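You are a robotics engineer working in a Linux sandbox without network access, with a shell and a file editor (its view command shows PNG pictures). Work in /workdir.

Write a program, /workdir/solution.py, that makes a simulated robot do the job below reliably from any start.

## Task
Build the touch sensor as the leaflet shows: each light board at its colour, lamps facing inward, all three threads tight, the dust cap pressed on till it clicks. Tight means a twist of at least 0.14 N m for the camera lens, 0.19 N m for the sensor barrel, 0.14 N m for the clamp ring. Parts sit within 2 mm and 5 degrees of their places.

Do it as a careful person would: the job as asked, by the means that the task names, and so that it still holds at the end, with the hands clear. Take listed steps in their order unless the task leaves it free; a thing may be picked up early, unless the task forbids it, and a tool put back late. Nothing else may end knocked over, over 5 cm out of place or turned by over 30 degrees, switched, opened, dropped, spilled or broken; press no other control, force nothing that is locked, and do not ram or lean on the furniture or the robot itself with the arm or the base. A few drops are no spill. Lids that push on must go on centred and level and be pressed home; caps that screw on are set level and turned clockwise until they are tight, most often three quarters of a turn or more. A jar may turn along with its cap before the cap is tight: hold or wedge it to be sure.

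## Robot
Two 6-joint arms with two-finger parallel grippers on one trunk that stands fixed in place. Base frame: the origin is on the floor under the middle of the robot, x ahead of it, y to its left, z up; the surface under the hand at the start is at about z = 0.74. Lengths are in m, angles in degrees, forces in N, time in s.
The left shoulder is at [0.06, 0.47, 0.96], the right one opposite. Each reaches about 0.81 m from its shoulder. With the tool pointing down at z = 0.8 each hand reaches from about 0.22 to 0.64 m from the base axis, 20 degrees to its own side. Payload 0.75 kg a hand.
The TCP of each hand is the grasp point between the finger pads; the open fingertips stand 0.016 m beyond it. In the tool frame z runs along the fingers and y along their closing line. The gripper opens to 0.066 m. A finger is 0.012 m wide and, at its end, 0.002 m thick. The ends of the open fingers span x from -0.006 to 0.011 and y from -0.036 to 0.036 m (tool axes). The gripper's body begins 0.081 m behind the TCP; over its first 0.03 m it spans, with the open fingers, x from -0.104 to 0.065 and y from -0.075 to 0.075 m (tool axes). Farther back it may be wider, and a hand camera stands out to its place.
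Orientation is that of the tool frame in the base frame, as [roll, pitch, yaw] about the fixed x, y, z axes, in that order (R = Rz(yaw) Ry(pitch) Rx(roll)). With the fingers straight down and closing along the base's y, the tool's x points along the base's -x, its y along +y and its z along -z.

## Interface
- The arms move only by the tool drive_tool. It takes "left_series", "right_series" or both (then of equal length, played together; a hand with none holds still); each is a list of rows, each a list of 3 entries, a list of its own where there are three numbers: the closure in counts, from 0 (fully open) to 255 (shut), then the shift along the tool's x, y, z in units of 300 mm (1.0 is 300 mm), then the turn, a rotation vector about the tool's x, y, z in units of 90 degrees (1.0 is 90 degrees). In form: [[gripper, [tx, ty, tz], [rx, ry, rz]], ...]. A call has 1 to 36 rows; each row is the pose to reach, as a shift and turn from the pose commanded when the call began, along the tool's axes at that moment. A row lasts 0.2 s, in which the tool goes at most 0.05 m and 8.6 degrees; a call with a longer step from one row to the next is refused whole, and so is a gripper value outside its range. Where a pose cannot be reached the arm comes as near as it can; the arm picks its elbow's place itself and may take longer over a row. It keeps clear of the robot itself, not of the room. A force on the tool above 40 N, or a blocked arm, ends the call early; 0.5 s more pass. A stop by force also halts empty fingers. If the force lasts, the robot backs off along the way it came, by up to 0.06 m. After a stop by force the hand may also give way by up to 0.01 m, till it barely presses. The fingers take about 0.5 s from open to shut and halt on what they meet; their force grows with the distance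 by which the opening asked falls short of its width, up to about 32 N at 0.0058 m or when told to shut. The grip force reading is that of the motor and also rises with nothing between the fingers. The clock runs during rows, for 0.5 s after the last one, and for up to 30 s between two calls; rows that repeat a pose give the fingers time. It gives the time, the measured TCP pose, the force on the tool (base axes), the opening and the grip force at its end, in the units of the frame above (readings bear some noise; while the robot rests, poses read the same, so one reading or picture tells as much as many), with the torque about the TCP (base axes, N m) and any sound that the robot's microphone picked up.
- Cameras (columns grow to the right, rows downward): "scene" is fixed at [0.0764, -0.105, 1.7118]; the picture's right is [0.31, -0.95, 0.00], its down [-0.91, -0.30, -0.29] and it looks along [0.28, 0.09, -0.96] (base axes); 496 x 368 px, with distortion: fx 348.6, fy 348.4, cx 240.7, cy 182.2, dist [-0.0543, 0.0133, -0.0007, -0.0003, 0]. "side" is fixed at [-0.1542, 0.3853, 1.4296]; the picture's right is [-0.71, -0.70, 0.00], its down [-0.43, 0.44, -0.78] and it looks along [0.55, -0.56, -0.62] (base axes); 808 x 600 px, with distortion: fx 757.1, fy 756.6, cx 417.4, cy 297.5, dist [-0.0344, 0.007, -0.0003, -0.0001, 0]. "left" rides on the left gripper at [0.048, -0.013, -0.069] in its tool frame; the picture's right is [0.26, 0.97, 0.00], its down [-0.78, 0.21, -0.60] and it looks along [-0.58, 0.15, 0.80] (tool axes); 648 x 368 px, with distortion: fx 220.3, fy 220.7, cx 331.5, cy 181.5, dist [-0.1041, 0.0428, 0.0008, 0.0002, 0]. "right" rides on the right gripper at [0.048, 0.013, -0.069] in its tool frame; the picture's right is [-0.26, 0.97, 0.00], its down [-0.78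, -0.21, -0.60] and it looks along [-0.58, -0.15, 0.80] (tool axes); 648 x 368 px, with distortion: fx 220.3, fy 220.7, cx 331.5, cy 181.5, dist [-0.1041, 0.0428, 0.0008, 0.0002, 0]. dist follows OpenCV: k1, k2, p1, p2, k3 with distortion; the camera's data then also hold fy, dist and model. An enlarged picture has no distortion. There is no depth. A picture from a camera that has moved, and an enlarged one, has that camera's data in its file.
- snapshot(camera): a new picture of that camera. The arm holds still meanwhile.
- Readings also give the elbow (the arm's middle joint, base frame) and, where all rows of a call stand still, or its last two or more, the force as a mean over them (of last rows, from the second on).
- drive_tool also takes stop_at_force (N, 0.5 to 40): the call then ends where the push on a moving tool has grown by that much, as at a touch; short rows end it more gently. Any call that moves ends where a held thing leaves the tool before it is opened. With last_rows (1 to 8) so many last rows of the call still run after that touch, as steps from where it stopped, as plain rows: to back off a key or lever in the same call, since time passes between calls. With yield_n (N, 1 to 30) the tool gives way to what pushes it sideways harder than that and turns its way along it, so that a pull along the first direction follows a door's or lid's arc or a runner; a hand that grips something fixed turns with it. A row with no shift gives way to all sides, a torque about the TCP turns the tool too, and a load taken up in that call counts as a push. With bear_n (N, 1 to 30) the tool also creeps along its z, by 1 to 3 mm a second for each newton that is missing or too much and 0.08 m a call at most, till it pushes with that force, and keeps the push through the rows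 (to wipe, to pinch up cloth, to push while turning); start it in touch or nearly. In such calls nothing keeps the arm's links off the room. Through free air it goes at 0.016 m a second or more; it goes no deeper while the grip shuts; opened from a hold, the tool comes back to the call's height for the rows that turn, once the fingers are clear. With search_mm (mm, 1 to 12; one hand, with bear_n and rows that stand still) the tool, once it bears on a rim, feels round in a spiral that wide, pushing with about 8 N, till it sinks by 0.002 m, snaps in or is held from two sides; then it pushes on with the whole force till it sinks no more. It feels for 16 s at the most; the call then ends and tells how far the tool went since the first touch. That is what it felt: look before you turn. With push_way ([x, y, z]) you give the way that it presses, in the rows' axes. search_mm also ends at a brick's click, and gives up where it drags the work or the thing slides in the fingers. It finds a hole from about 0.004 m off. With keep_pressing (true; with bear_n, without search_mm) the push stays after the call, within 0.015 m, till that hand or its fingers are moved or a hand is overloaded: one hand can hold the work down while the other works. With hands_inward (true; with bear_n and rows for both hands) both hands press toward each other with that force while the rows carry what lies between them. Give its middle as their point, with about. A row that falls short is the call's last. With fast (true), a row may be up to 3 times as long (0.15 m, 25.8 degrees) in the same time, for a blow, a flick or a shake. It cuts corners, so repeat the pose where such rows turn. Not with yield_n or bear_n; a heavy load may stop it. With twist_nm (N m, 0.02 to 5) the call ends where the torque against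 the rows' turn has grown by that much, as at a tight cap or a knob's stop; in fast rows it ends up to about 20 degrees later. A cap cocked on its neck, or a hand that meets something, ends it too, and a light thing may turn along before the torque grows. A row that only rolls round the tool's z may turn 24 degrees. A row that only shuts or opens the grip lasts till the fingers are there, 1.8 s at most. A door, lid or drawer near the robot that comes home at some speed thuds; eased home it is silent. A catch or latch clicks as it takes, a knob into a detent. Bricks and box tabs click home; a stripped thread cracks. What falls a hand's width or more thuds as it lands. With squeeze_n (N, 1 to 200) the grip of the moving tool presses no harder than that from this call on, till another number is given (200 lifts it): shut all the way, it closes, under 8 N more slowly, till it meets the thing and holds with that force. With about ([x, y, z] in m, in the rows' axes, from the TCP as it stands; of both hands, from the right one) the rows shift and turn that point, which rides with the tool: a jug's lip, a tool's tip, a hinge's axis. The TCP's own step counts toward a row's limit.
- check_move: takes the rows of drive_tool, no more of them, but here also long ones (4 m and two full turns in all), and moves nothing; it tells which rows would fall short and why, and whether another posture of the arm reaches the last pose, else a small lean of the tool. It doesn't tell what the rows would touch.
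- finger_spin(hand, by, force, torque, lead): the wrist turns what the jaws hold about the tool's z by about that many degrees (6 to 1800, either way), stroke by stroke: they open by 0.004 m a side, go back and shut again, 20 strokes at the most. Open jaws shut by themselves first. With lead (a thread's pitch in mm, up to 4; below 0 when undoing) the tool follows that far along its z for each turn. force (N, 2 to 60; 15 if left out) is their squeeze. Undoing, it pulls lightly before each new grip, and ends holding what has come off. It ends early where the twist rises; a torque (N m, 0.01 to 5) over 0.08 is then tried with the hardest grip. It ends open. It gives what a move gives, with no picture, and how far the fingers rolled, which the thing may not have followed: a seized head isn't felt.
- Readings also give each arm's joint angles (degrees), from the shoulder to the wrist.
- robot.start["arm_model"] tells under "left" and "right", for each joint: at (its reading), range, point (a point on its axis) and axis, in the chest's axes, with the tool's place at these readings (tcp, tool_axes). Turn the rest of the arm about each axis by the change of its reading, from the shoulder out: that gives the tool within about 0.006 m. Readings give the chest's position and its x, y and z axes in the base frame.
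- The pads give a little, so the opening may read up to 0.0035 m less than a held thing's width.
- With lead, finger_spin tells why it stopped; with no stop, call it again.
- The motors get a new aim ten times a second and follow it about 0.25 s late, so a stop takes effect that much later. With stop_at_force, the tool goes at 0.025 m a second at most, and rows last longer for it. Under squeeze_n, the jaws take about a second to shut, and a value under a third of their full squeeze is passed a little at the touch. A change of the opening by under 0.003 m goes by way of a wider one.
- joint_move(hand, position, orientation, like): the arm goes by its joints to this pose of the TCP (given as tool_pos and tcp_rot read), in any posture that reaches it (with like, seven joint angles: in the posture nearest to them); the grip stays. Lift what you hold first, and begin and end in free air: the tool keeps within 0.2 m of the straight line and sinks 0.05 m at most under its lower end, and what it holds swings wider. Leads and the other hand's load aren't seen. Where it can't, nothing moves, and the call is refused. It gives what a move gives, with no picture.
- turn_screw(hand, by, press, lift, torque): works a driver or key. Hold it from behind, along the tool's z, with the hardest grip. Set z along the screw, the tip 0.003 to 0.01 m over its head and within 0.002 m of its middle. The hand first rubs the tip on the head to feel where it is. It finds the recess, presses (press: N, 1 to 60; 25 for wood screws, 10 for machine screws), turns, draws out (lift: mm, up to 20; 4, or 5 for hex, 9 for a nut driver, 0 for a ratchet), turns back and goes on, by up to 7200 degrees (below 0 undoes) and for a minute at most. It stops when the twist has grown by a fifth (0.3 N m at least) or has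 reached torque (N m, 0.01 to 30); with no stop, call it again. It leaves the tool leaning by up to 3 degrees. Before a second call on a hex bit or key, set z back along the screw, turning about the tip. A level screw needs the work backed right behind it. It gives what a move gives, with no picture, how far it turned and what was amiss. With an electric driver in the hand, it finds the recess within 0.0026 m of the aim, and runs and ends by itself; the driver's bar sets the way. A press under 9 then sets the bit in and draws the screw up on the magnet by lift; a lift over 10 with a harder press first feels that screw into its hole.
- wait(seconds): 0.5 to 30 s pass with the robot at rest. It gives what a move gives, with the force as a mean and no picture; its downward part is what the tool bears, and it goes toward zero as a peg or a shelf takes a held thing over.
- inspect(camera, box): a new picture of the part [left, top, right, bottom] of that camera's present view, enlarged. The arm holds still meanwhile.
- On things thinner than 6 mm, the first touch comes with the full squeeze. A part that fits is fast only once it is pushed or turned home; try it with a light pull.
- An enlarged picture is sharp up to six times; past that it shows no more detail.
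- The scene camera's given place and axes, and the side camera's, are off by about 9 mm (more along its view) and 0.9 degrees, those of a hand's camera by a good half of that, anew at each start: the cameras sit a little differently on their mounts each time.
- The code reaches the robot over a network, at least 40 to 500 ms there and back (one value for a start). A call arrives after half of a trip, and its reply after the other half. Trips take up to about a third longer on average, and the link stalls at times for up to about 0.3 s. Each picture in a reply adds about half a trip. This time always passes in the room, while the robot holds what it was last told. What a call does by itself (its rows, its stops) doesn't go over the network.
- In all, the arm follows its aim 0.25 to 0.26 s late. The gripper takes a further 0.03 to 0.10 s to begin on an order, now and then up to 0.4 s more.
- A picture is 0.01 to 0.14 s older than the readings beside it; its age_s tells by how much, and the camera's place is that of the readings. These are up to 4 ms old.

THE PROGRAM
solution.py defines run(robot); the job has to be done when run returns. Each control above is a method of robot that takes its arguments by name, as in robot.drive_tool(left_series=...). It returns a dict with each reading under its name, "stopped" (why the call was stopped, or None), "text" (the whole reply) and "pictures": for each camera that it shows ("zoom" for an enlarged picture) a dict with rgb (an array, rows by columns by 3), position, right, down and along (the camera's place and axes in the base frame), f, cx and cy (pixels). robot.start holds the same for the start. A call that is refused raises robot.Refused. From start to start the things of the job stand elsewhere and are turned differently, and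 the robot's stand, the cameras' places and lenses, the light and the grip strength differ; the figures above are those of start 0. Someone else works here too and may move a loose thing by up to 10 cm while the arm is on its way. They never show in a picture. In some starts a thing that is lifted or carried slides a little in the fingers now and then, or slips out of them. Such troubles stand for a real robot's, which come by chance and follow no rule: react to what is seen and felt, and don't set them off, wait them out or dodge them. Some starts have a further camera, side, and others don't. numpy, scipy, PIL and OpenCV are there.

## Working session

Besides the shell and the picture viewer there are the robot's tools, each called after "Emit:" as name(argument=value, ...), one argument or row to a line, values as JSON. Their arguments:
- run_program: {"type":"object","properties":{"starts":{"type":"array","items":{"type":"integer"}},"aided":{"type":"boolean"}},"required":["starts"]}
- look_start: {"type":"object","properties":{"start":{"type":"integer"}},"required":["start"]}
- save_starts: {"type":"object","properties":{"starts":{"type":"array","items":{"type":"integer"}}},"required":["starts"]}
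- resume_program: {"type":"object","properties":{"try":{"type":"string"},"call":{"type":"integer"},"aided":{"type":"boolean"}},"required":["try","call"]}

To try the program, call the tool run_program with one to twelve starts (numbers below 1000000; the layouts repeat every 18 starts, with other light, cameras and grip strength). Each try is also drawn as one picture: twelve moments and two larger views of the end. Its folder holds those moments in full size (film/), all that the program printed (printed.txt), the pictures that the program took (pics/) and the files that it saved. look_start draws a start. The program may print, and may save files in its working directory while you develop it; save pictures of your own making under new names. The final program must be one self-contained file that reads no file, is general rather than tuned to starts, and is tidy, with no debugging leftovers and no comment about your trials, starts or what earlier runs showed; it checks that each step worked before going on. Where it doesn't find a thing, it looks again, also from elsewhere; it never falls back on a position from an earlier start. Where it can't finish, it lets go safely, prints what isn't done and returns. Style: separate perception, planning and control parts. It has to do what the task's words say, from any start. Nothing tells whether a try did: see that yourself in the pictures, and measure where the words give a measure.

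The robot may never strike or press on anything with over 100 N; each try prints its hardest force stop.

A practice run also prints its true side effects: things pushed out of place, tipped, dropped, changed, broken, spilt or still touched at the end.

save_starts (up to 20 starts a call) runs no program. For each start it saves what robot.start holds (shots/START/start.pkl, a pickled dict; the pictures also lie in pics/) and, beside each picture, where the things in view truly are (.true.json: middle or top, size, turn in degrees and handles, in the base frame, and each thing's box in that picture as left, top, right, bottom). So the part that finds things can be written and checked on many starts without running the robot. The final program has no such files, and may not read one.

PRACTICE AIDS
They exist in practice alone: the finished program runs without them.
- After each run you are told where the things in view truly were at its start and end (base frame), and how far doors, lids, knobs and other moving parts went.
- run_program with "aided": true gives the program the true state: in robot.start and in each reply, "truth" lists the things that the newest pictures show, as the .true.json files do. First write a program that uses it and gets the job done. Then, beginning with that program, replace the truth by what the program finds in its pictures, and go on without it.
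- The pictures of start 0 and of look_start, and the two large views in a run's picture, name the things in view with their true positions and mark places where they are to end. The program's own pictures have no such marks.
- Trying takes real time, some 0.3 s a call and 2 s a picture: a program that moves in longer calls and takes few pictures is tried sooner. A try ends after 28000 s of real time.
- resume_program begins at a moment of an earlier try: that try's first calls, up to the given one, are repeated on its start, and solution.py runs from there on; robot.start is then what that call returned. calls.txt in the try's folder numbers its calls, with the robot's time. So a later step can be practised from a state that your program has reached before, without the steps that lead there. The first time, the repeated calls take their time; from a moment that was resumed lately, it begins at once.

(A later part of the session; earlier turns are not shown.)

```bash
cd /workdir; cat src/k_control.py src/c_vision2.py
```

```text
# ======================================================================
# Control: motions of one hand
# ======================================================================
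SHIFT_UNIT, TURN_UNIT = 0.3, 90 * DEG
ROW_SHIFT, ROW_TURN, MOST_ROWS = 0.048, 8.3 * DEG, 36
JOINT_PACE = np.array([4, 4, 7, 8, 7, 9]) * DEG
JOINT_STIFFNESS = np.array([3, 2.4, 3, 0.75, 1.6, 0.16]) / DEG
JOINT_OVERRUN = np.array([0, 0.13, 0.12, 0, 0, 0]) * DEG


def eased(count):
    """Shares of a way that begin and end slowly."""
    share = np.arange(1, count + 1) / count
    return share ** 2 * (3 - 2 * share)


def closure_for(width):
    return int(round(255 * (1 - np.clip(width / FULL_OPENING, 0, 1))))


class Play:
    """The band in which each soft joint may rest, as its angle less its order.

    A joint that moves forward sits at the low edge and one that moves back at the high edge.
    """

    def __init__(self, chain):
        self.chain = chain
        self.learnt = np.zeros((2, 6))

    def edges(self, angles):
        tool = self.chain.pose(angles)
        reach = norm((tool[:3, 3] - WRIST_LENGTH * tool[:3, 2] - self.chain.shoulder)[:2])
        usual = np.array([[-0.18, -0.38 + 1.2 * reach, -0.15, -0.12, -0.1, -0.2],
                          [0.2, 0.28 + 5.1 * reach, 0.8, 0.12, 0.3, 0.2]]) * DEG
        return usual + self.learnt

    def learn(self, angles, lag, moved, rate):
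        """Shift the edges toward what the joints showed after they had moved by so much."""
        low, high = self.edges(angles)
        width = high - low
        clear = np.abs(moved) > 0.08 * DEG + 0.04 * width
        to_low = np.where((clear & (moved > 0)) | (lag < low), lag - low, 0)
        to_high = np.where((clear & (moved < 0)) | (lag > high), lag - high, 0)
        self.learnt += rate * np.array([to_low + 0.7 * to_high, to_high + 0.7 * to_low])
        narrowing = self.learnt[0] - self.learnt[1]
        usual = width + narrowing
        excess = narrowing - np.clip(narrowing, -0.3 * usual, 0.3 * usual)
        self.learnt += np.array([-excess, excess]) / 2


class Hand:
    """Moves one arm's hand to poses in the frame of the sensor's base."""

    def __init__(self, robot, side):
        self.robot = robot
        self.side = side
        self.chain = Chain(robot.start, side)
        self.play = Play(self.chain)
        self.usual_play = None
        self.model = None
        self.closure = 0
        self.snaps = 0
        self.aim = read_pose(robot.start, side)
        self.take(robot.start)

    def take(self, reading):
        self.reading = reading
        self.angles = self.chain.measured(reading)
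        self.width = reading[self.side + "_grip_width"]
        self.just_read = True
        self.snaps += bool(re.search("heard:.*(snap|click)", reading.get("text", "")))

    @property
    def pose(self):
        return self.model.hand(self.angles)

    @property
    def orders(self):
        return self.chain.solve(self.aim, self.angles)

    @property
    def lag(self):
        return self.angles - self.orders

    @property
    def twist(self):
        """The clockwise twist that the hand puts on the base's axis, with the joints' friction in it."""
        tool = self.pose @ inverse(FINGERTIPS)
        turn = tool[:3, :3] @ read_pose(self.reading, self.side)[:3, :3].T
        force, torque = (turn @ self.reading[self.side + key] for key in ("_wrist_force", "_ft_torque"))
        return float((torque + np.cross(tool[:3, 3], force))[2])

    def swing(self, tool):
        """Go by the joints to a pose of the tool in the robot's frame."""
        turn = Rotation.from_matrix(tool[:3, :3]).as_euler("xyz", degrees=True)
        self.take(self.robot.joint_move(hand=self.side, position=tool[:3, 3].tolist(), orientation=turn.tolist()))
        self.aim = tool
        if self.usual_play is not None:
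            self.play.learnt, self.usual_play = self.usual_play, None

    def send(self, aims, **options):
        """Order these poses of the tool, one a row; gives the reason if the arm was stopped.

        After a stop the orders count from where the tool is, so the play centres there until a swing.
        """
        rows = []
        for a, b in zip([self.aim] + aims, aims):
            step = difference(b, a)
            count = int(max(norm(step[:3]) / ROW_SHIFT, norm(step[3:]) / ROW_TURN)) + 1
            rows += [nudged(a, step * (i + 1) / count) for i in range(count)]
        for first in range(0, len(rows), MOST_ROWS):
            steps = [inverse(self.aim) @ aim for aim in rows[first:first + MOST_ROWS]]
            series = [[self.closure, (step[:3, 3] / SHIFT_UNIT).tolist(),
                       (rotation_vector(step[:3, :3]) / TURN_UNIT).tolist()] for step in steps]
            reading = self.robot.drive_tool(**{self.side + "_series": series}, **options)
            self.take(reading)
            self.aim = rows[first:first + MOST_ROWS][-1]
            if reading["stopped"]:
                self.aim = read_pose(reading, self.side)
                if self.usual_play is None:
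                    self.usual_play = self.play.learnt.copy()
                self.play.learnt -= self.play.edges(self.angles).mean(axis=0)
                print("   STOPPED", reading["stopped"])  #D
                return reading["stopped"]
        return None

    def follow(self, path, **options):
        """Go through these joint angles, ordering each joint ahead by its play."""
        before, lag, aims = self.angles, self.lag, []
        for angles in path:
            low, high = self.play.edges(angles)
            step = angles - before
            overrun = JOINT_OVERRUN * np.minimum(np.abs(angles - self.angles) / (0.5 * DEG), 1)
            edge = np.where(step > 0, low + overrun, high - overrun)
            wanted = lag + (edge - lag) * np.minimum(np.abs(step) / (0.06 * DEG), 1)
            if not aims:
                aims.append(self.chain.pose(before - wanted))
            aims.append(self.chain.pose(angles - wanted))
            before, lag = angles, wanted
        moved = path[-1] - (path[-3] if len(path) > 2 else self.angles)
        stopped = self.send(aims, **options)
        if not stopped and np.abs(self.angles - path[-1]).max() < 1.2 * DEG:
            self.play.learn(self.angles, self.lag, moved, 0.12)
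        return stopped

    def line(self, poses, pace):
        """Joint angles along straight lines through the poses, at most the pace a row, easing in and out."""
        corners = [self.pose] + list(poses)
        steps = [difference(b, a) for a, b in zip(corners, poses)]
        ends = np.cumsum([0] + [max(norm(step[:3]), norm(step[3:]) * WRIST_LENGTH, 1e-6) for step in steps])
        path, angles = [], self.angles
        for way in ends[-1] * eased(int(1.5 * ends[-1] / pace) + 2):
            i = min(np.searchsorted(ends, way) - 1, len(steps) - 1)
            angles = self.model.solve(nudged(corners[i], steps[i] * (way - ends[i]) / (ends[i + 1] - ends[i])), angles)
            path.append(angles)
        return path

    def glide(self, poses, pace=15 * MM, **options):
        return self.follow(self.line(poses, pace), **options)

    def sweep(self, postures):
        """Go by the joints through these postures."""
        corners = np.array([self.angles, *postures])
        ends = np.cumsum([0, *(np.abs(np.diff(corners, axis=0)) / JOINT_PACE).max(axis=1) + 1e-6])
        ways = ends[-1] * eased(int(1.5 * ends[-1]) + 2)
        return self.follow(list(np.transpose([np.interp(ways, ends, joint) for joint in corners.T])))

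    def slide(self, shifts, pace, **options):
        """Shift the orders through these points, keeping the ordered axes as they are."""
        corners = np.vstack([np.zeros(3), shifts]) @ self.model.stand(self.model.errors)[:3, :3]
        ends = np.cumsum([0, *np.linalg.norm(np.diff(corners, axis=0), axis=1) + 1e-9])
        ways = np.linspace(0, ends[-1], int(ends[-1] / pace) + 2)[1:]
        points = np.transpose([np.interp(ways, ends, axis) for axis in corners.T])
        return self.send([shifted(self.aim, point) for point in points], **options)

    def line_up(self, goal):
        """Correct the hand sideways till it is plumb with the goal."""
        for _ in range(4):
            miss = difference(goal, self.pose)[:3]
            if norm(miss[:2]) < 0.7 * MM:
                return
            self.glide([shifted(goal, -UP * min(miss[2] + 0.4 * MM, 1.5 * MM))], pace=1.2 * MM)

    def lower(self, goal):
        """Creep down to the goal's height unless something holds the hand up; gives the height left."""
        shoulder_slack = (self.lag - self.play.edges(self.angles)[0])[1]
        if shoulder_slack > 0.5 * DEG and self.pose[2, 3] > goal[2, 3] + 0.8 * MM:
            self.send([self.chain.pose(self.orders + np.eye(6)[1] * (shoulder_slack - 0.2 * DEG))] * 2)
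        miss = difference(goal, self.pose)[:3]
        budget = 4 * MM - miss[2]
        while miss[2] < -0.8 * MM and budget > 0:
            step = min(-miss[2] - 0.2 * MM, budget + 1 * MM)
            self.slide([np.r_[0.6 * miss[:2], -step]], 1.5 * MM)
            budget -= max(step, 1.5 * MM)
            miss = difference(goal, self.pose)[:3]
        return -miss[2]

    def push(self, angles, force, rows):
        """Bear straight down with a force, by winding up the joints that rest at these angles."""
        windup = self.chain.motion(angles)[1][2] * -force / JOINT_STIFFNESS
        low, high = self.play.edges(angles)
        orders = angles + windup - np.clip((low + high) / 2 - 3 * windup, low, high)
        return self.send([self.chain.pose(step) for step in np.linspace(self.orders, orders, rows + 1)[1:]])

    def wind(self, angle):
        """Turn the orders clockwise about the base's axis, whether or not the hand can follow."""
        step = self.model.solve(yawed(-angle) @ self.pose, self.angles) - self.angles
        return self.send([self.chain.pose(self.orders + step * share) for share in (0.5, 1)])

    def relax(self):
        """Order each joint to the middle of its play, where it neither pushes nor creeps."""
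        return self.send([self.chain.pose(self.angles - self.play.edges(self.angles).mean(axis=0))] * 2)

    def grip(self, width, **options):
        self.closure = closure_for(width)
        return self.send([self.aim], **options)

    def ease_open(self, width):
        """Open in small steps, since fingers that open at one go swing wider than they are told."""
        self.closure = closure_for(width)
        closures = range(self.closure, max(closure_for(self.width - 1 * MM), self.closure) + 1, 2)[:MOST_ROWS]
        series = [[closure, [0, 0, 0], [0, 0, 0]] for closure in reversed(closures)]
        self.take(self.robot.drive_tool(**{self.side + "_series": series}))

    def look(self, centre=None, radius=None):
        """An enlarged picture of a ball, given in the camera's frame; gives it and the joint angles."""
        view = enlarged(self.robot, self.side, centre, radius)
        self.angles = self.model.angles_at(view, self.angles, self.just_read)
        self.just_read = False
        return view, self.angles
# ======================================================================
# Perception: the whole table, from the scene camera
# ======================================================================
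TABLE_HEIGHT = 0.74
NEAR_CORNER, FAR_CORNER = np.array([0.22, -0.46]), np.array([0.82, 0.5])


def table_tiles(robot, camera):
    """Enlarged pictures of a fixed camera that together show the table."""
    to_camera = inverse(camera_pose(robot.start["pictures"][camera]))
    spots = itertools.product((0.35, 0.62), (-0.34, -0.11, 0.12, 0.35), (TABLE_HEIGHT,))
    return [enlarged(robot, camera, apply(to_camera, spot), 0.19) for spot in spots]


def seen_from_above(tiles):
    """One picture, straight down at a millimetre a pixel, from views that share their place."""
    eye = tiles[0].pose[:3, 3]
    xs, ys = (np.arange(far, near, -MM) for near, far in zip(NEAR_CORNER, FAR_CORNER))
    ground = np.stack(np.meshgrid(xs, ys, [TABLE_HEIGHT], indexing="ij"), axis=-1)[:, :, 0]
    total, weights = np.zeros(ground.shape), np.full(ground.shape[:2], 1e-6)
    for tile in tiles:
        pixels = tile.pixels(apply(inverse(tile.pose), ground))
        weight = np.clip(np.minimum(pixels, tile.size - 1 - pixels).min(axis=-1) - 2, 0, 60)
        total += weight[..., None] * sample(tile.raw, pixels, cv2.INTER_CUBIC)
        weights += weight
    cy, cx = (FAR_CORNER - eye[:2]) / MM
    return View({"rgb": total / weights[..., None], "position": eye, "right": (0, -1, 0), "down": (-1, 0, 0),
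                 "along": -UP, "f": (eye[2] - TABLE_HEIGHT) / MM, "cx": cx, "cy": cy})


@dataclass
class Face:
    """The top of a thing: a rounded rectangle, perhaps with a hole (mm), and its tint with its leeway."""
    half: tuple
    radius: float
    hole: float
    height: float
    tint: tuple
    leeway: tuple

    def outside(self, yaw, pitch):
        """A square of pixels, with each one's distance in mm from the face's rim and from its middle."""
        steps = np.arange(0, norm(self.half) + self.radius + 16, pitch)
        steps = np.r_[steps[:0:-1], -steps] * MM
        points = np.stack(np.meshgrid(steps, steps, [0], indexing="ij"), axis=-1)[:, :, 0]
        rim = Block(yawed(yaw), np.array(self.half) * MM, self.radius * MM, 1.0).distance(points)
        return rim / MM, np.linalg.norm(points, axis=-1) / MM


FACES = {
    BASE: Face((45, 48), 0, 31, 7.5, (0.43, 0.11, 0.11), (0.2, 0.08, 0.08)),
    RACK: Face((18, 65), 0, 0, 15.6, (-0.26, 0.35, -0.17), (0.25, 0.1, 0.12)),
    MODULE: Face((0, 0), 9, 0, 14, (-0.95, 0.12, 0.15), (0.4, 0.2, 0.2)),
    LENS: Face((0, 0), 7.5, 0, 9, (-1.1, 0.03, 0.25), (0.5, 0.25, 0.3)),
    DIFFUSER: Face((0, 0), 12.5, 9, 12, (0.42, 0.12, 0.07), (0.25, 0.08, 0.08)),
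    BARREL: Face((0, 0), 27.5, 22, 39, (0.12, 0.09, 0.1), (0.4, 0.07, 0.07)),
    WINDOW: Face((0, 0), 20, 0, 12, (0.06, -0.015, 0.07), (0.3, 0.08, 0.03)),
    DOME: Face((0, 0), 19, 0, 9, (0.1, 0.4, 0.1), (0.25, 0.12, 0.1)),
    CLAMP: Face((0, 0), 28, 20, 18, (0.08, 0.27, -0.65), (0.4, 0.15, 0.3)),
    CAP: Face((0, 0), 20, 0, 17, (-0.02, 0.27, -0.9), (0.25, 0.15, 0.3)),
}
BOARD_TINTS = {"red": (0.8, 0.0), "green": (-0.4, -0.3), "blue": (-0.3, 0.6)}
RACK_SLOTS = [frame(np.array([0, y, 6.5]) * MM) for y in (-48, 0, 48)]


def tints_of(rgb, reference=1.0):
    """Brightness, redness and blueness as logarithms, measured against a colour."""
    red, green, blue = np.moveaxis(np.log(rgb / reference), -1, 0)
    return np.stack([(red + green + blue) / 3, red - green, blue - green], axis=-1)


def tinge(tints, colour, plain=np.zeros(3)):
    """How far the clearer of some tints go from a plain one (0) toward that of a board (1)."""
    way = BOARD_TINTS[colour] - plain[1:]
    return np.percentile((tints - plain)[:, 1:] @ way / (way @ way), 75)


class Overview:
    """The table from above; poses are in the robot's frame and tints are measured against the table's colour."""

    PITCH = 2

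    def __init__(self, tiles):
        self.view = seen_from_above(tiles)
        self.to_camera = inverse(self.view.pose)
        rgb = np.maximum(self.view.rgb, 0) + 4
        middle = rgb[170:520, 200:800].reshape(-1, 3)
        self.tints = tints_of(rgb, np.median(middle[middle.min(axis=1) > 20], axis=0))
        self.bare = self.likeness((-0.1, 0, 0), (0.35, 0.06, 0.05))
        self.edges = self.view.edge_field(2)[::self.PITCH, ::self.PITCH]

    def likeness(self, tint, leeway):
        coarse = cv2.GaussianBlur(self.tints, (0, 0), 0.8)[::self.PITCH, ::self.PITCH]
        return np.exp(-0.5 * (((coarse - tint) / leeway) ** 2).sum(axis=2))

    def under(self, row, column, height=0.0):
        """The point of the table beneath what a coarse pixel shows at that height."""
        eye, seen = self.view.pose[:3, 3], FAR_CORNER - np.array([row, column]) * self.PITCH * MM
        return np.r_[seen + (eye[:2] - seen) * height / (eye[2] - TABLE_HEIGHT), TABLE_HEIGHT]

    def tint_at(self, points):
        return sample(self.tints, self.view.pixels(apply(self.to_camera, points))[None])[0]

    def patches(self, face, count):
        """The patches that best match a face and have bare table around them: score and position."""
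        like, scores = self.likeness(face.tint, face.leeway), []
        for yaw in np.arange(0, 180, 10) * DEG if any(face.half) else (0,):
            rim, middle = face.outside(yaw, self.PITCH)
            on, around = (rim <= 0) & (middle >= face.hole), (rim > 5) & (rim < 14)
            within = middle < face.hole - 3 if 0 < face.hole < face.radius else np.zeros_like(on)
            kernel = on / on.sum() - around / around.sum() - 0.5 * within / max(within.sum(), 1)
            score = cv2.filter2D(like, -1, kernel) + 0.6 * cv2.filter2D(self.bare, -1, around / around.sum())
            down, across = np.gradient(rim / self.PITCH)
            border = np.abs(rim - 2) < 1.5
            for i, doubled in enumerate((across ** 2 - down ** 2, 2 * across * down)):
                score += 0.4 * cv2.filter2D(self.edges[..., i].copy(), -1, doubled * border / border.sum())
            scores.append(score)
        scores = np.max(scores, axis=0)
        for _ in range(count):
            row, column = np.unravel_index(scores.argmax(), scores.shape)
            yield scores[row, column], self.under(row, column, face.height * MM)
            cv2.circle(scores, (int(column), int(row)), int((min(face.half) + face.radius + 8) / self.PITCH), -1, -1)

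    def candidates(self, shape, sides):
        """Where a thing may stand: score (about 2 where it is sure) and pose, the best first."""
        turns = [UP * yaw for yaw in np.arange(0, 360 / sides, 6) * DEG] if sides else [np.zeros(3)]
        covariance = spread(np.array([4, 4, 1]) * MM, np.array([0.3, 0.3, 500]) * DEG)
        found = []
        for score, position in self.patches(FACES[shape], 4):
            guess = Estimate(frame(position), covariance).within(self.to_camera)
            fit = search(self.view, shape, guess.pose, guess.covariance, turns=turns, tries=3)[0]
            pose = self.view.pose @ fit.pose
            found.append((score + fit.support, yawed(heading(pose[:3, 0]), np.r_[pose[:2, 3], TABLE_HEIGHT])))
        return sorted(found, key=lambda candidate: -candidate[0])

    def base_facing(self, pose):
        """The base's pose, turned so that the coloured marks lie at their slots."""
        def misfit(turned):
            marks = apply(turned, [(level(yaw) * 34.5 + UP * 8) * MM for yaw in SLOT_YAWS.values()])
            return norm(self.tint_at(marks)[:, 1:] - [BOARD_TINTS[colour] for colour in SLOT_YAWS])
        return min((pose @ yawed(quarter * 90 * DEG) for quarter in range(4)), key=misfit)

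    def rack_facing(self, pose):
        """The rack's pose, turned so that its dark screws lie behind the boards."""
        screws = np.array([(11.9, -24, 16.7), (11.9, 24, 16.7)]) * MM
        return min((pose, pose @ yawed(np.pi)), key=lambda turned: self.tint_at(apply(turned, screws))[:, 1].sum())

    def boards(self, rack):
        """The poses of the boards that stand in the rack, by their colours."""
        wood = np.array(list(itertools.product((-12, -6, 0), (-27, -21, 21, 27), (15.6,)))) * MM
        board = np.array(list(itertools.product((-1.5, 0, 1.5), (-6, -2, 2, 6), (14, 19, 29)))) * MM
        plain, found = np.median(self.tint_at(apply(rack, wood)), axis=0), {}
        for slot in RACK_SLOTS:
            tints = self.tint_at(apply(rack @ slot, board))
            strength, colour = max((tinge(tints, colour, plain), colour) for colour in BOARD_TINTS)
            print("  slot", colour, "%.2f" % strength)  #D
            if strength > 0.42:
                found[colour] = rack @ slot
        return found

    def clutter(self, known):
        """Heights, on the coarse pixels, of what else stands on the table: as high as it is wide."""
        free = cv2.morphologyEx((self.bare > 0.3).astype(np.uint8), cv2.MORPH_OPEN, np.ones((3, 3)))
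        _, labels, sizes, _ = cv2.connectedComponentsWithStats(free)
        free = (labels == 1 + sizes[1:, cv2.CC_STAT_AREA].argmax()).astype(np.uint8)
        table = cv2.fillConvexPoly(np.zeros_like(free), cv2.convexHull(cv2.findNonZero(free)), 1)
        table_and_beyond = np.maximum.accumulate(table[::-1])[::-1]
        for thing in known:
            pixels = self.view.pixels(apply(self.to_camera, thing.corners(4 * MM))) / self.PITCH
            cv2.fillConvexPoly(free, cv2.convexHull(pixels.round().astype(np.int32)), 1)
        taken = (1 - free) * table_and_beyond
        depth = cv2.distanceTransform(taken, cv2.DIST_L2, cv2.DIST_MASK_PRECISE) * self.PITCH * MM
        size = cv2.dilate(depth, cv2.getStructuringElement(cv2.MORPH_ELLIPSE, (21, 21)))
        return np.minimum(4 * depth, 2 * size) * (size > 5 * MM)


class Relief:
    """An obstacle made of heights over the coarse pixels of an overview."""

    CELL = 2 * Overview.PITCH * MM

    def __init__(self, heights, to_robot):
        self.to_robot = to_robot
        levels = np.arange(0, 0.36, self.CELL)
        free = levels >= np.minimum(heights[::2, ::2, None], 0.27)
        self.field = ndimage.distance_transform_edt(free, sampling=self.CELL).astype(np.float32)

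    def distance(self, points):
        x, y, z = np.moveaxis(apply(self.to_robot, points), -1, 0)
        cells = np.array([FAR_CORNER[0] - x, FAR_CORNER[1] - y, z - TABLE_HEIGHT]) / self.CELL
        return ndimage.map_coordinates(self.field, cells.reshape(3, -1), order=1, mode="nearest").reshape(np.shape(x))
```

```bash
cd /workdir; cat src/a_geometry.py; cat dev/x_dropper.py dev/x_data.py dev/x_all.py; cat /tmp/s5.py; cat dev/spy.py
```

```text
# ======================================================================
# Geometry
# ======================================================================
MM = 0.001
DEG = np.pi / 180
UP = np.array([0.0, 0.0, 1.0])


def rotation(vector):
    """Rotation matrix of a rotation vector."""
    return cv2.Rodrigues(np.asarray(vector, float))[0]


def rotation_vector(matrix):
    return Rotation.from_matrix(matrix).as_rotvec()


def frame(position=(0, 0, 0), axes=None):
    """A 4 x 4 pose."""
    pose = np.eye(4)
    pose[:3, 3] = position
    if axes is not None:
        pose[:3, :3] = axes
    return pose


def yawed(angle, position=(0, 0, 0)):
    return frame(position, rotation(UP * angle))


def pitched(pose, angle):
    """The pose turned about its own y."""
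    return pose @ frame(axes=rotation(np.array([0, angle, 0])))


def inverse(pose):
    axes = pose[:3, :3].T
    return frame(-axes @ pose[:3, 3], axes)


def apply(pose, points):
    return np.asarray(points) @ pose[:3, :3].T + pose[:3, 3]


def shifted(pose, shift):
    """The pose moved along the outer frame's axes."""
    return frame(pose[:3, 3] + shift, pose[:3, :3])


def nudged(pose, step):
    """The pose after a shift and a turn about its origin, both in the outer frame's axes."""
    return frame(pose[:3, 3] + step[:3], rotation(step[3:]) @ pose[:3, :3])


def difference(pose, origin):
    """The step that nudges origin into pose."""
    return np.r_[pose[:3, 3] - origin[:3, 3], rotation_vector(pose[:3, :3] @ origin[:3, :3].T)]


def norm(vector):
    return float(np.linalg.norm(vector))


def unit(vector):
    return np.asarray(vector, float) / max(norm(vector), 1e-12)


def wrapped(angle, period=2 * np.pi):
    return (angle + period / 2) % period - period / 2


def heading(vector):
    return float(np.arctan2(vector[1], vector[0]))


def level(angle):
    return np.array([np.cos(angle), np.sin(angle), 0.0])


def tilt_of(pose):
    return float(np.arccos(np.clip(pose[2, 2], -1, 1)))


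def leaning(azimuth, lean):
    """Tool axes with a level closing line and the fingers leaning out toward the azimuth."""
    out = level(azimuth)
    z = out * np.sin(lean) - UP * np.cos(lean)
    x = -out * np.cos(lean) - UP * np.sin(lean)
    return np.c_[x, np.cross(z, x), z]


def spread(shift, turn, axes=np.eye(3)):
    """Covariance of a pose from its standard deviations along and about the given axes."""
    both = np.kron(np.eye(2), axes)
    return both @ np.diag(np.r_[np.ones(3) * shift, np.ones(3) * turn] ** 2) @ both.T


@dataclass
class Estimate:
    """A pose and the covariance of the step that would nudge it to the truth."""
    pose: np.ndarray
    covariance: np.ndarray

    def within(self, outer):
        """The same estimate after a change of frame."""
        both = np.kron(np.eye(2), outer[:3, :3])
        return Estimate(outer @ self.pose, both @ self.covariance @ both.T)

    @property
    def position(self):
        return self.pose[:3, 3]

    @property
    def doubt(self):
        """The largest standard deviation of the position."""
        return float(np.sqrt(np.linalg.eigvalsh(self.covariance[:3, :3])[-1]))


@dataclass
class Block:
    """An upright box with rounded corners that reaches from the table to its top."""
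    pose: np.ndarray
    half: tuple
    radius: float
    top: float

    def distance(self, points):
        flat = np.abs((points[..., :2] - self.pose[:2, 3]) @ self.pose[:2, :2]) - self.half
        beside = np.linalg.norm(np.maximum(flat, 0), axis=-1) + np.minimum(flat.max(axis=-1), 0) - self.radius
        above = points[..., 2] - self.pose[2, 3] - self.top
        return np.hypot(np.maximum(beside, 0), np.maximum(above, 0)) + np.minimum(np.maximum(beside, above), 0)

    def corners(self, margin):
        """Points around its foot and its top, that far outside it."""
        rim = np.array([level(angle) for angle in (np.arange(16) + 0.5) * np.pi / 8])
        foot = rim * (self.radius + margin) + np.sign(rim) * np.r_[self.half, 0]
        return apply(self.pose, np.r_[foot, foot + UP * self.top])

    def within(self, outer):
        return Block(outer @ self.pose, self.half, self.radius, self.top)
def drop_board(job,part,rng):
    T=best_transfer(job.reaches(part),part,job.bench.places[part]); arm=job.use(T.side); arm.pick(part,T); h=arm.hand
    way=arm.reach().route(h.pose,arm.holding_at(.068),h.width,arm.load); f=rng.uniform(.15,.85)
    h.sweep([way[0],way[0]+f*(way[1]-way[0])]); h.closure=closure_for(h.width+.006); arm.load=None
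    h.sweep([way[1]]); h.grip(FULL_OPENING); return f
def seed(robot): return int(abs(robot.start['left_tool_pos'][0]*1e4+robot.start['right_tool_pos'][1]*1e6))
def go(robot):
    job=Job(robot); job.prepare(); rng=np.random.default_rng(seed(robot))
    parts=[BOARDS[c] for c in rng.permutation(['blue','red','green'])[:2]]
    for p in parts: _print(p.colour,'%.2f'%drop_board(job,p,rng))
    job.use(None); tiles=table_tiles(robot,'scene'); note('tiles',n=robot.n); job.bench.forget_loose_things(); job.bench.take_in(Overview(tiles))
    keep(job)
    for p in parts:
        t=robot.truth[p.name]; _print(p.colour,t['centre'],t['yaw'],t['tilt'],t['foot_top_z'])
        c=np.array(t['centre']); at=apply(inverse(job.bench.to_robot),c)
        arm=job.use('left')
        for swing in (-40,40):
            arm.travel(arm.reach().viewpoint(at,swing,5,65,15)); arm.eye.study_base()
            C=arm.hand.model.camera(arm.hand.angles); v,a=arm.hand.look(apply(inverse(C),at),.035)
            note('lying',n=robot.n,colour=p.colour,camera=arm.hand.model.camera(a),at=at,truth=robot.truth[p.name],blockers=arm.eye.blockers(p),expected=arm.hand.model.expected(a,Estimate(frame(at),np.zeros((6,6)))).covariance)
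    arm.travel(arm.reach().viewpoint(apply(job.bench.rack,UP*.016),30,25,60,10))
    C=arm.hand.model.camera(arm.hand.angles); v,a=arm.hand.look(apply(inverse(C)@job.bench.rack,UP*.016),.07)
    note('rack',n=robot.n,camera=arm.hand.model.camera(a),rack=job.bench.rack,blockers=arm.eye.blockers(RACK))
def verdict(robot):
    T=robot.truth; m=np.array(T['camera module']['centre'][:2]); bad=[]
    for p in PARTS:
        t=T[p.name]; dz=(t['foot_top_z'][0]-.74-p.seat[2,3])/MM; d=norm(np.array(t['centre'][:2])-m-p.seat[:2,3])/MM
        if abs(dz)>1.1 or d>1.6 or t['tilt']>2: bad.append('%s dz%.0f d%.1f tilt%d'%(p.name,dz,d,t['tilt']))
    _print('VERDICT',bad or 'all seated')
def go(robot):
    jobs=[]; init=Job.__init__
    def spy_init(s,r): init(s,r); jobs.append(s)
    Job.__init__=spy_init; real_run(robot); job=jobs[0]
    if not job.steps:
        job.bench.places={}; print('PHANTOMS')
        for o in job.overviews():
            job.bench.places={}; job.bench.take_in(o)
    verdict(robot)
import sys,time; sys.path.insert(0,'/workdir/dev')
exec(open('/workdir/dev/win.py').read())
for name,L,calls in cases():
    o=pickle.load(open(f'/tmp/ov_{name}.pkl','rb')); job=U(gzip.open(glob.glob(f'/workdir/runs/{name}/keep_*.pkl')[0],'rb')).load()
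    job=job if hasattr(job,'bench') else job[0]; B=job.bench.to_robot
    T={e['colour']:e['at'] for e in L if e['tag']=='lying'}
    for c in BOARDS:
        sp=[apply(inverse(B),p) for p in stray_spots(o,c,B)]; sp.sort(key=lambda p:norm(p-job.bench.rack[:3,3]/2))
        print(name,c,'true',f1(T[c][:2]/MM) if c in T else 'rack',[tuple((p[:2]/MM).round().astype(int).tolist()) for p in sp[:4]],len(sp))
import pickle,time,traceback,sys,types
np.set_printoptions(precision=2,suppress=True,linewidth=200)
LOG=[]
_out=open('out.txt','w'); _print=print
def print(*a,**k):
    _print(*a,**k,file=_out,flush=True)
    if str(a[0]).startswith(('Trouble','Giving','Not done','The touch','While')): _print(*a)
def note(tag,**k): LOG.append(dict(tag=tag,**k))
SPY=[]
def _spy(): return SPY[0]
def _named(n):
    if isinstance(n,int): return PARTS[n]
    return globals()[n]
class Pick(pickle.Pickler):
    def reducer_override(s,o):
        if isinstance(o,Part): return _named,(PARTS.index(o),)
        if isinstance(o,Relief): return _relief,((o.field/o.CELL*2).clip(0,255).astype(np.uint8),o.to_robot)
        return NotImplemented
def _relief(f,T):
    r=Relief.__new__(Relief); r.field=f.astype(np.float32)*Relief.CELL/2; r.to_robot=T; return r
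def keep(job):
    import gzip
    r=job.robot; k=14-len(job.steps)+1
    with gzip.open('keep_%d.pkl'%r.n,'wb',1) as f: Pick(f).dump((r.n,r.start,r.truth,job))
    print('KEEP',job.steps[0][0],'call',r.n)
    pickle.dump(LOG,open('log.pkl','wb'))
def restore(robot,path):
    import gzip
    n,start,truth,job=pickle.load(gzip.open(path,'rb')); robot.n=n; robot.start=start; robot.truth=truth; LOG[0]['r']=start; return job
class Spy:
    def __reduce__(s): return (_spy,())
    def __init__(s,robot): s.robot=robot; s.start=robot.start; s.Refused=robot.Refused; s.n=0; s.t=0; s.truth={t['name']:t for t in robot.start.get('truth',[])}
    def __getattr__(s,name):
        f=getattr(s.robot,name)
        def call(**k):
            r=f(**k); s.n+=1; s.t=r.get('t',s.t)
            for t in r.get('truth',[]): s.truth[t['name']]=t
            z=r.get('pictures',{}).get('zoom')
            if z: z=dict(z,rgb=cv2.imencode('.jpg',z['rgb'],[1,95])[1])
            note('call',name=name,args=k,n=s.n,r={a:b for a,b in r.items() if a not in('pictures','truth')},zoom=z)
            return r
        return call
def said(h): return [l[:150] for l in h.reading['text'].split('\n') if not l.startswith(('left','right','t:','chest','truth'))] or ''
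def truth(arm,part):
    t=arm.hand.robot.truth.get(part.name)
    return 'TRUTH %s z %s yaw %s tilt %s'%(f1(np.array(t['centre'][:2])/MM),f1((np.array(t['foot_top_z'])-.74)/MM),t['yaw'],t.get('tilt')) if t else ''
real_run=run
def run(robot):
    s=Spy(robot); SPY.append(s); _m=sys.modules[__name__]=types.ModuleType(__name__); _m.__dict__.update(globals()); note('start',r=robot.start); t=time.time()
    try: globals().get('go',real_run)(s)
    except Exception: print(traceback.format_exc()); _print(traceback.format_exc()[-600:])
    finally: pickle.dump(LOG,open('log.pkl','wb')); _print('real %.0f s, cpu %.0f s, sim %.0f s, %d calls'%(time.time()-t,time.process_time(),s.t,s.n))
```

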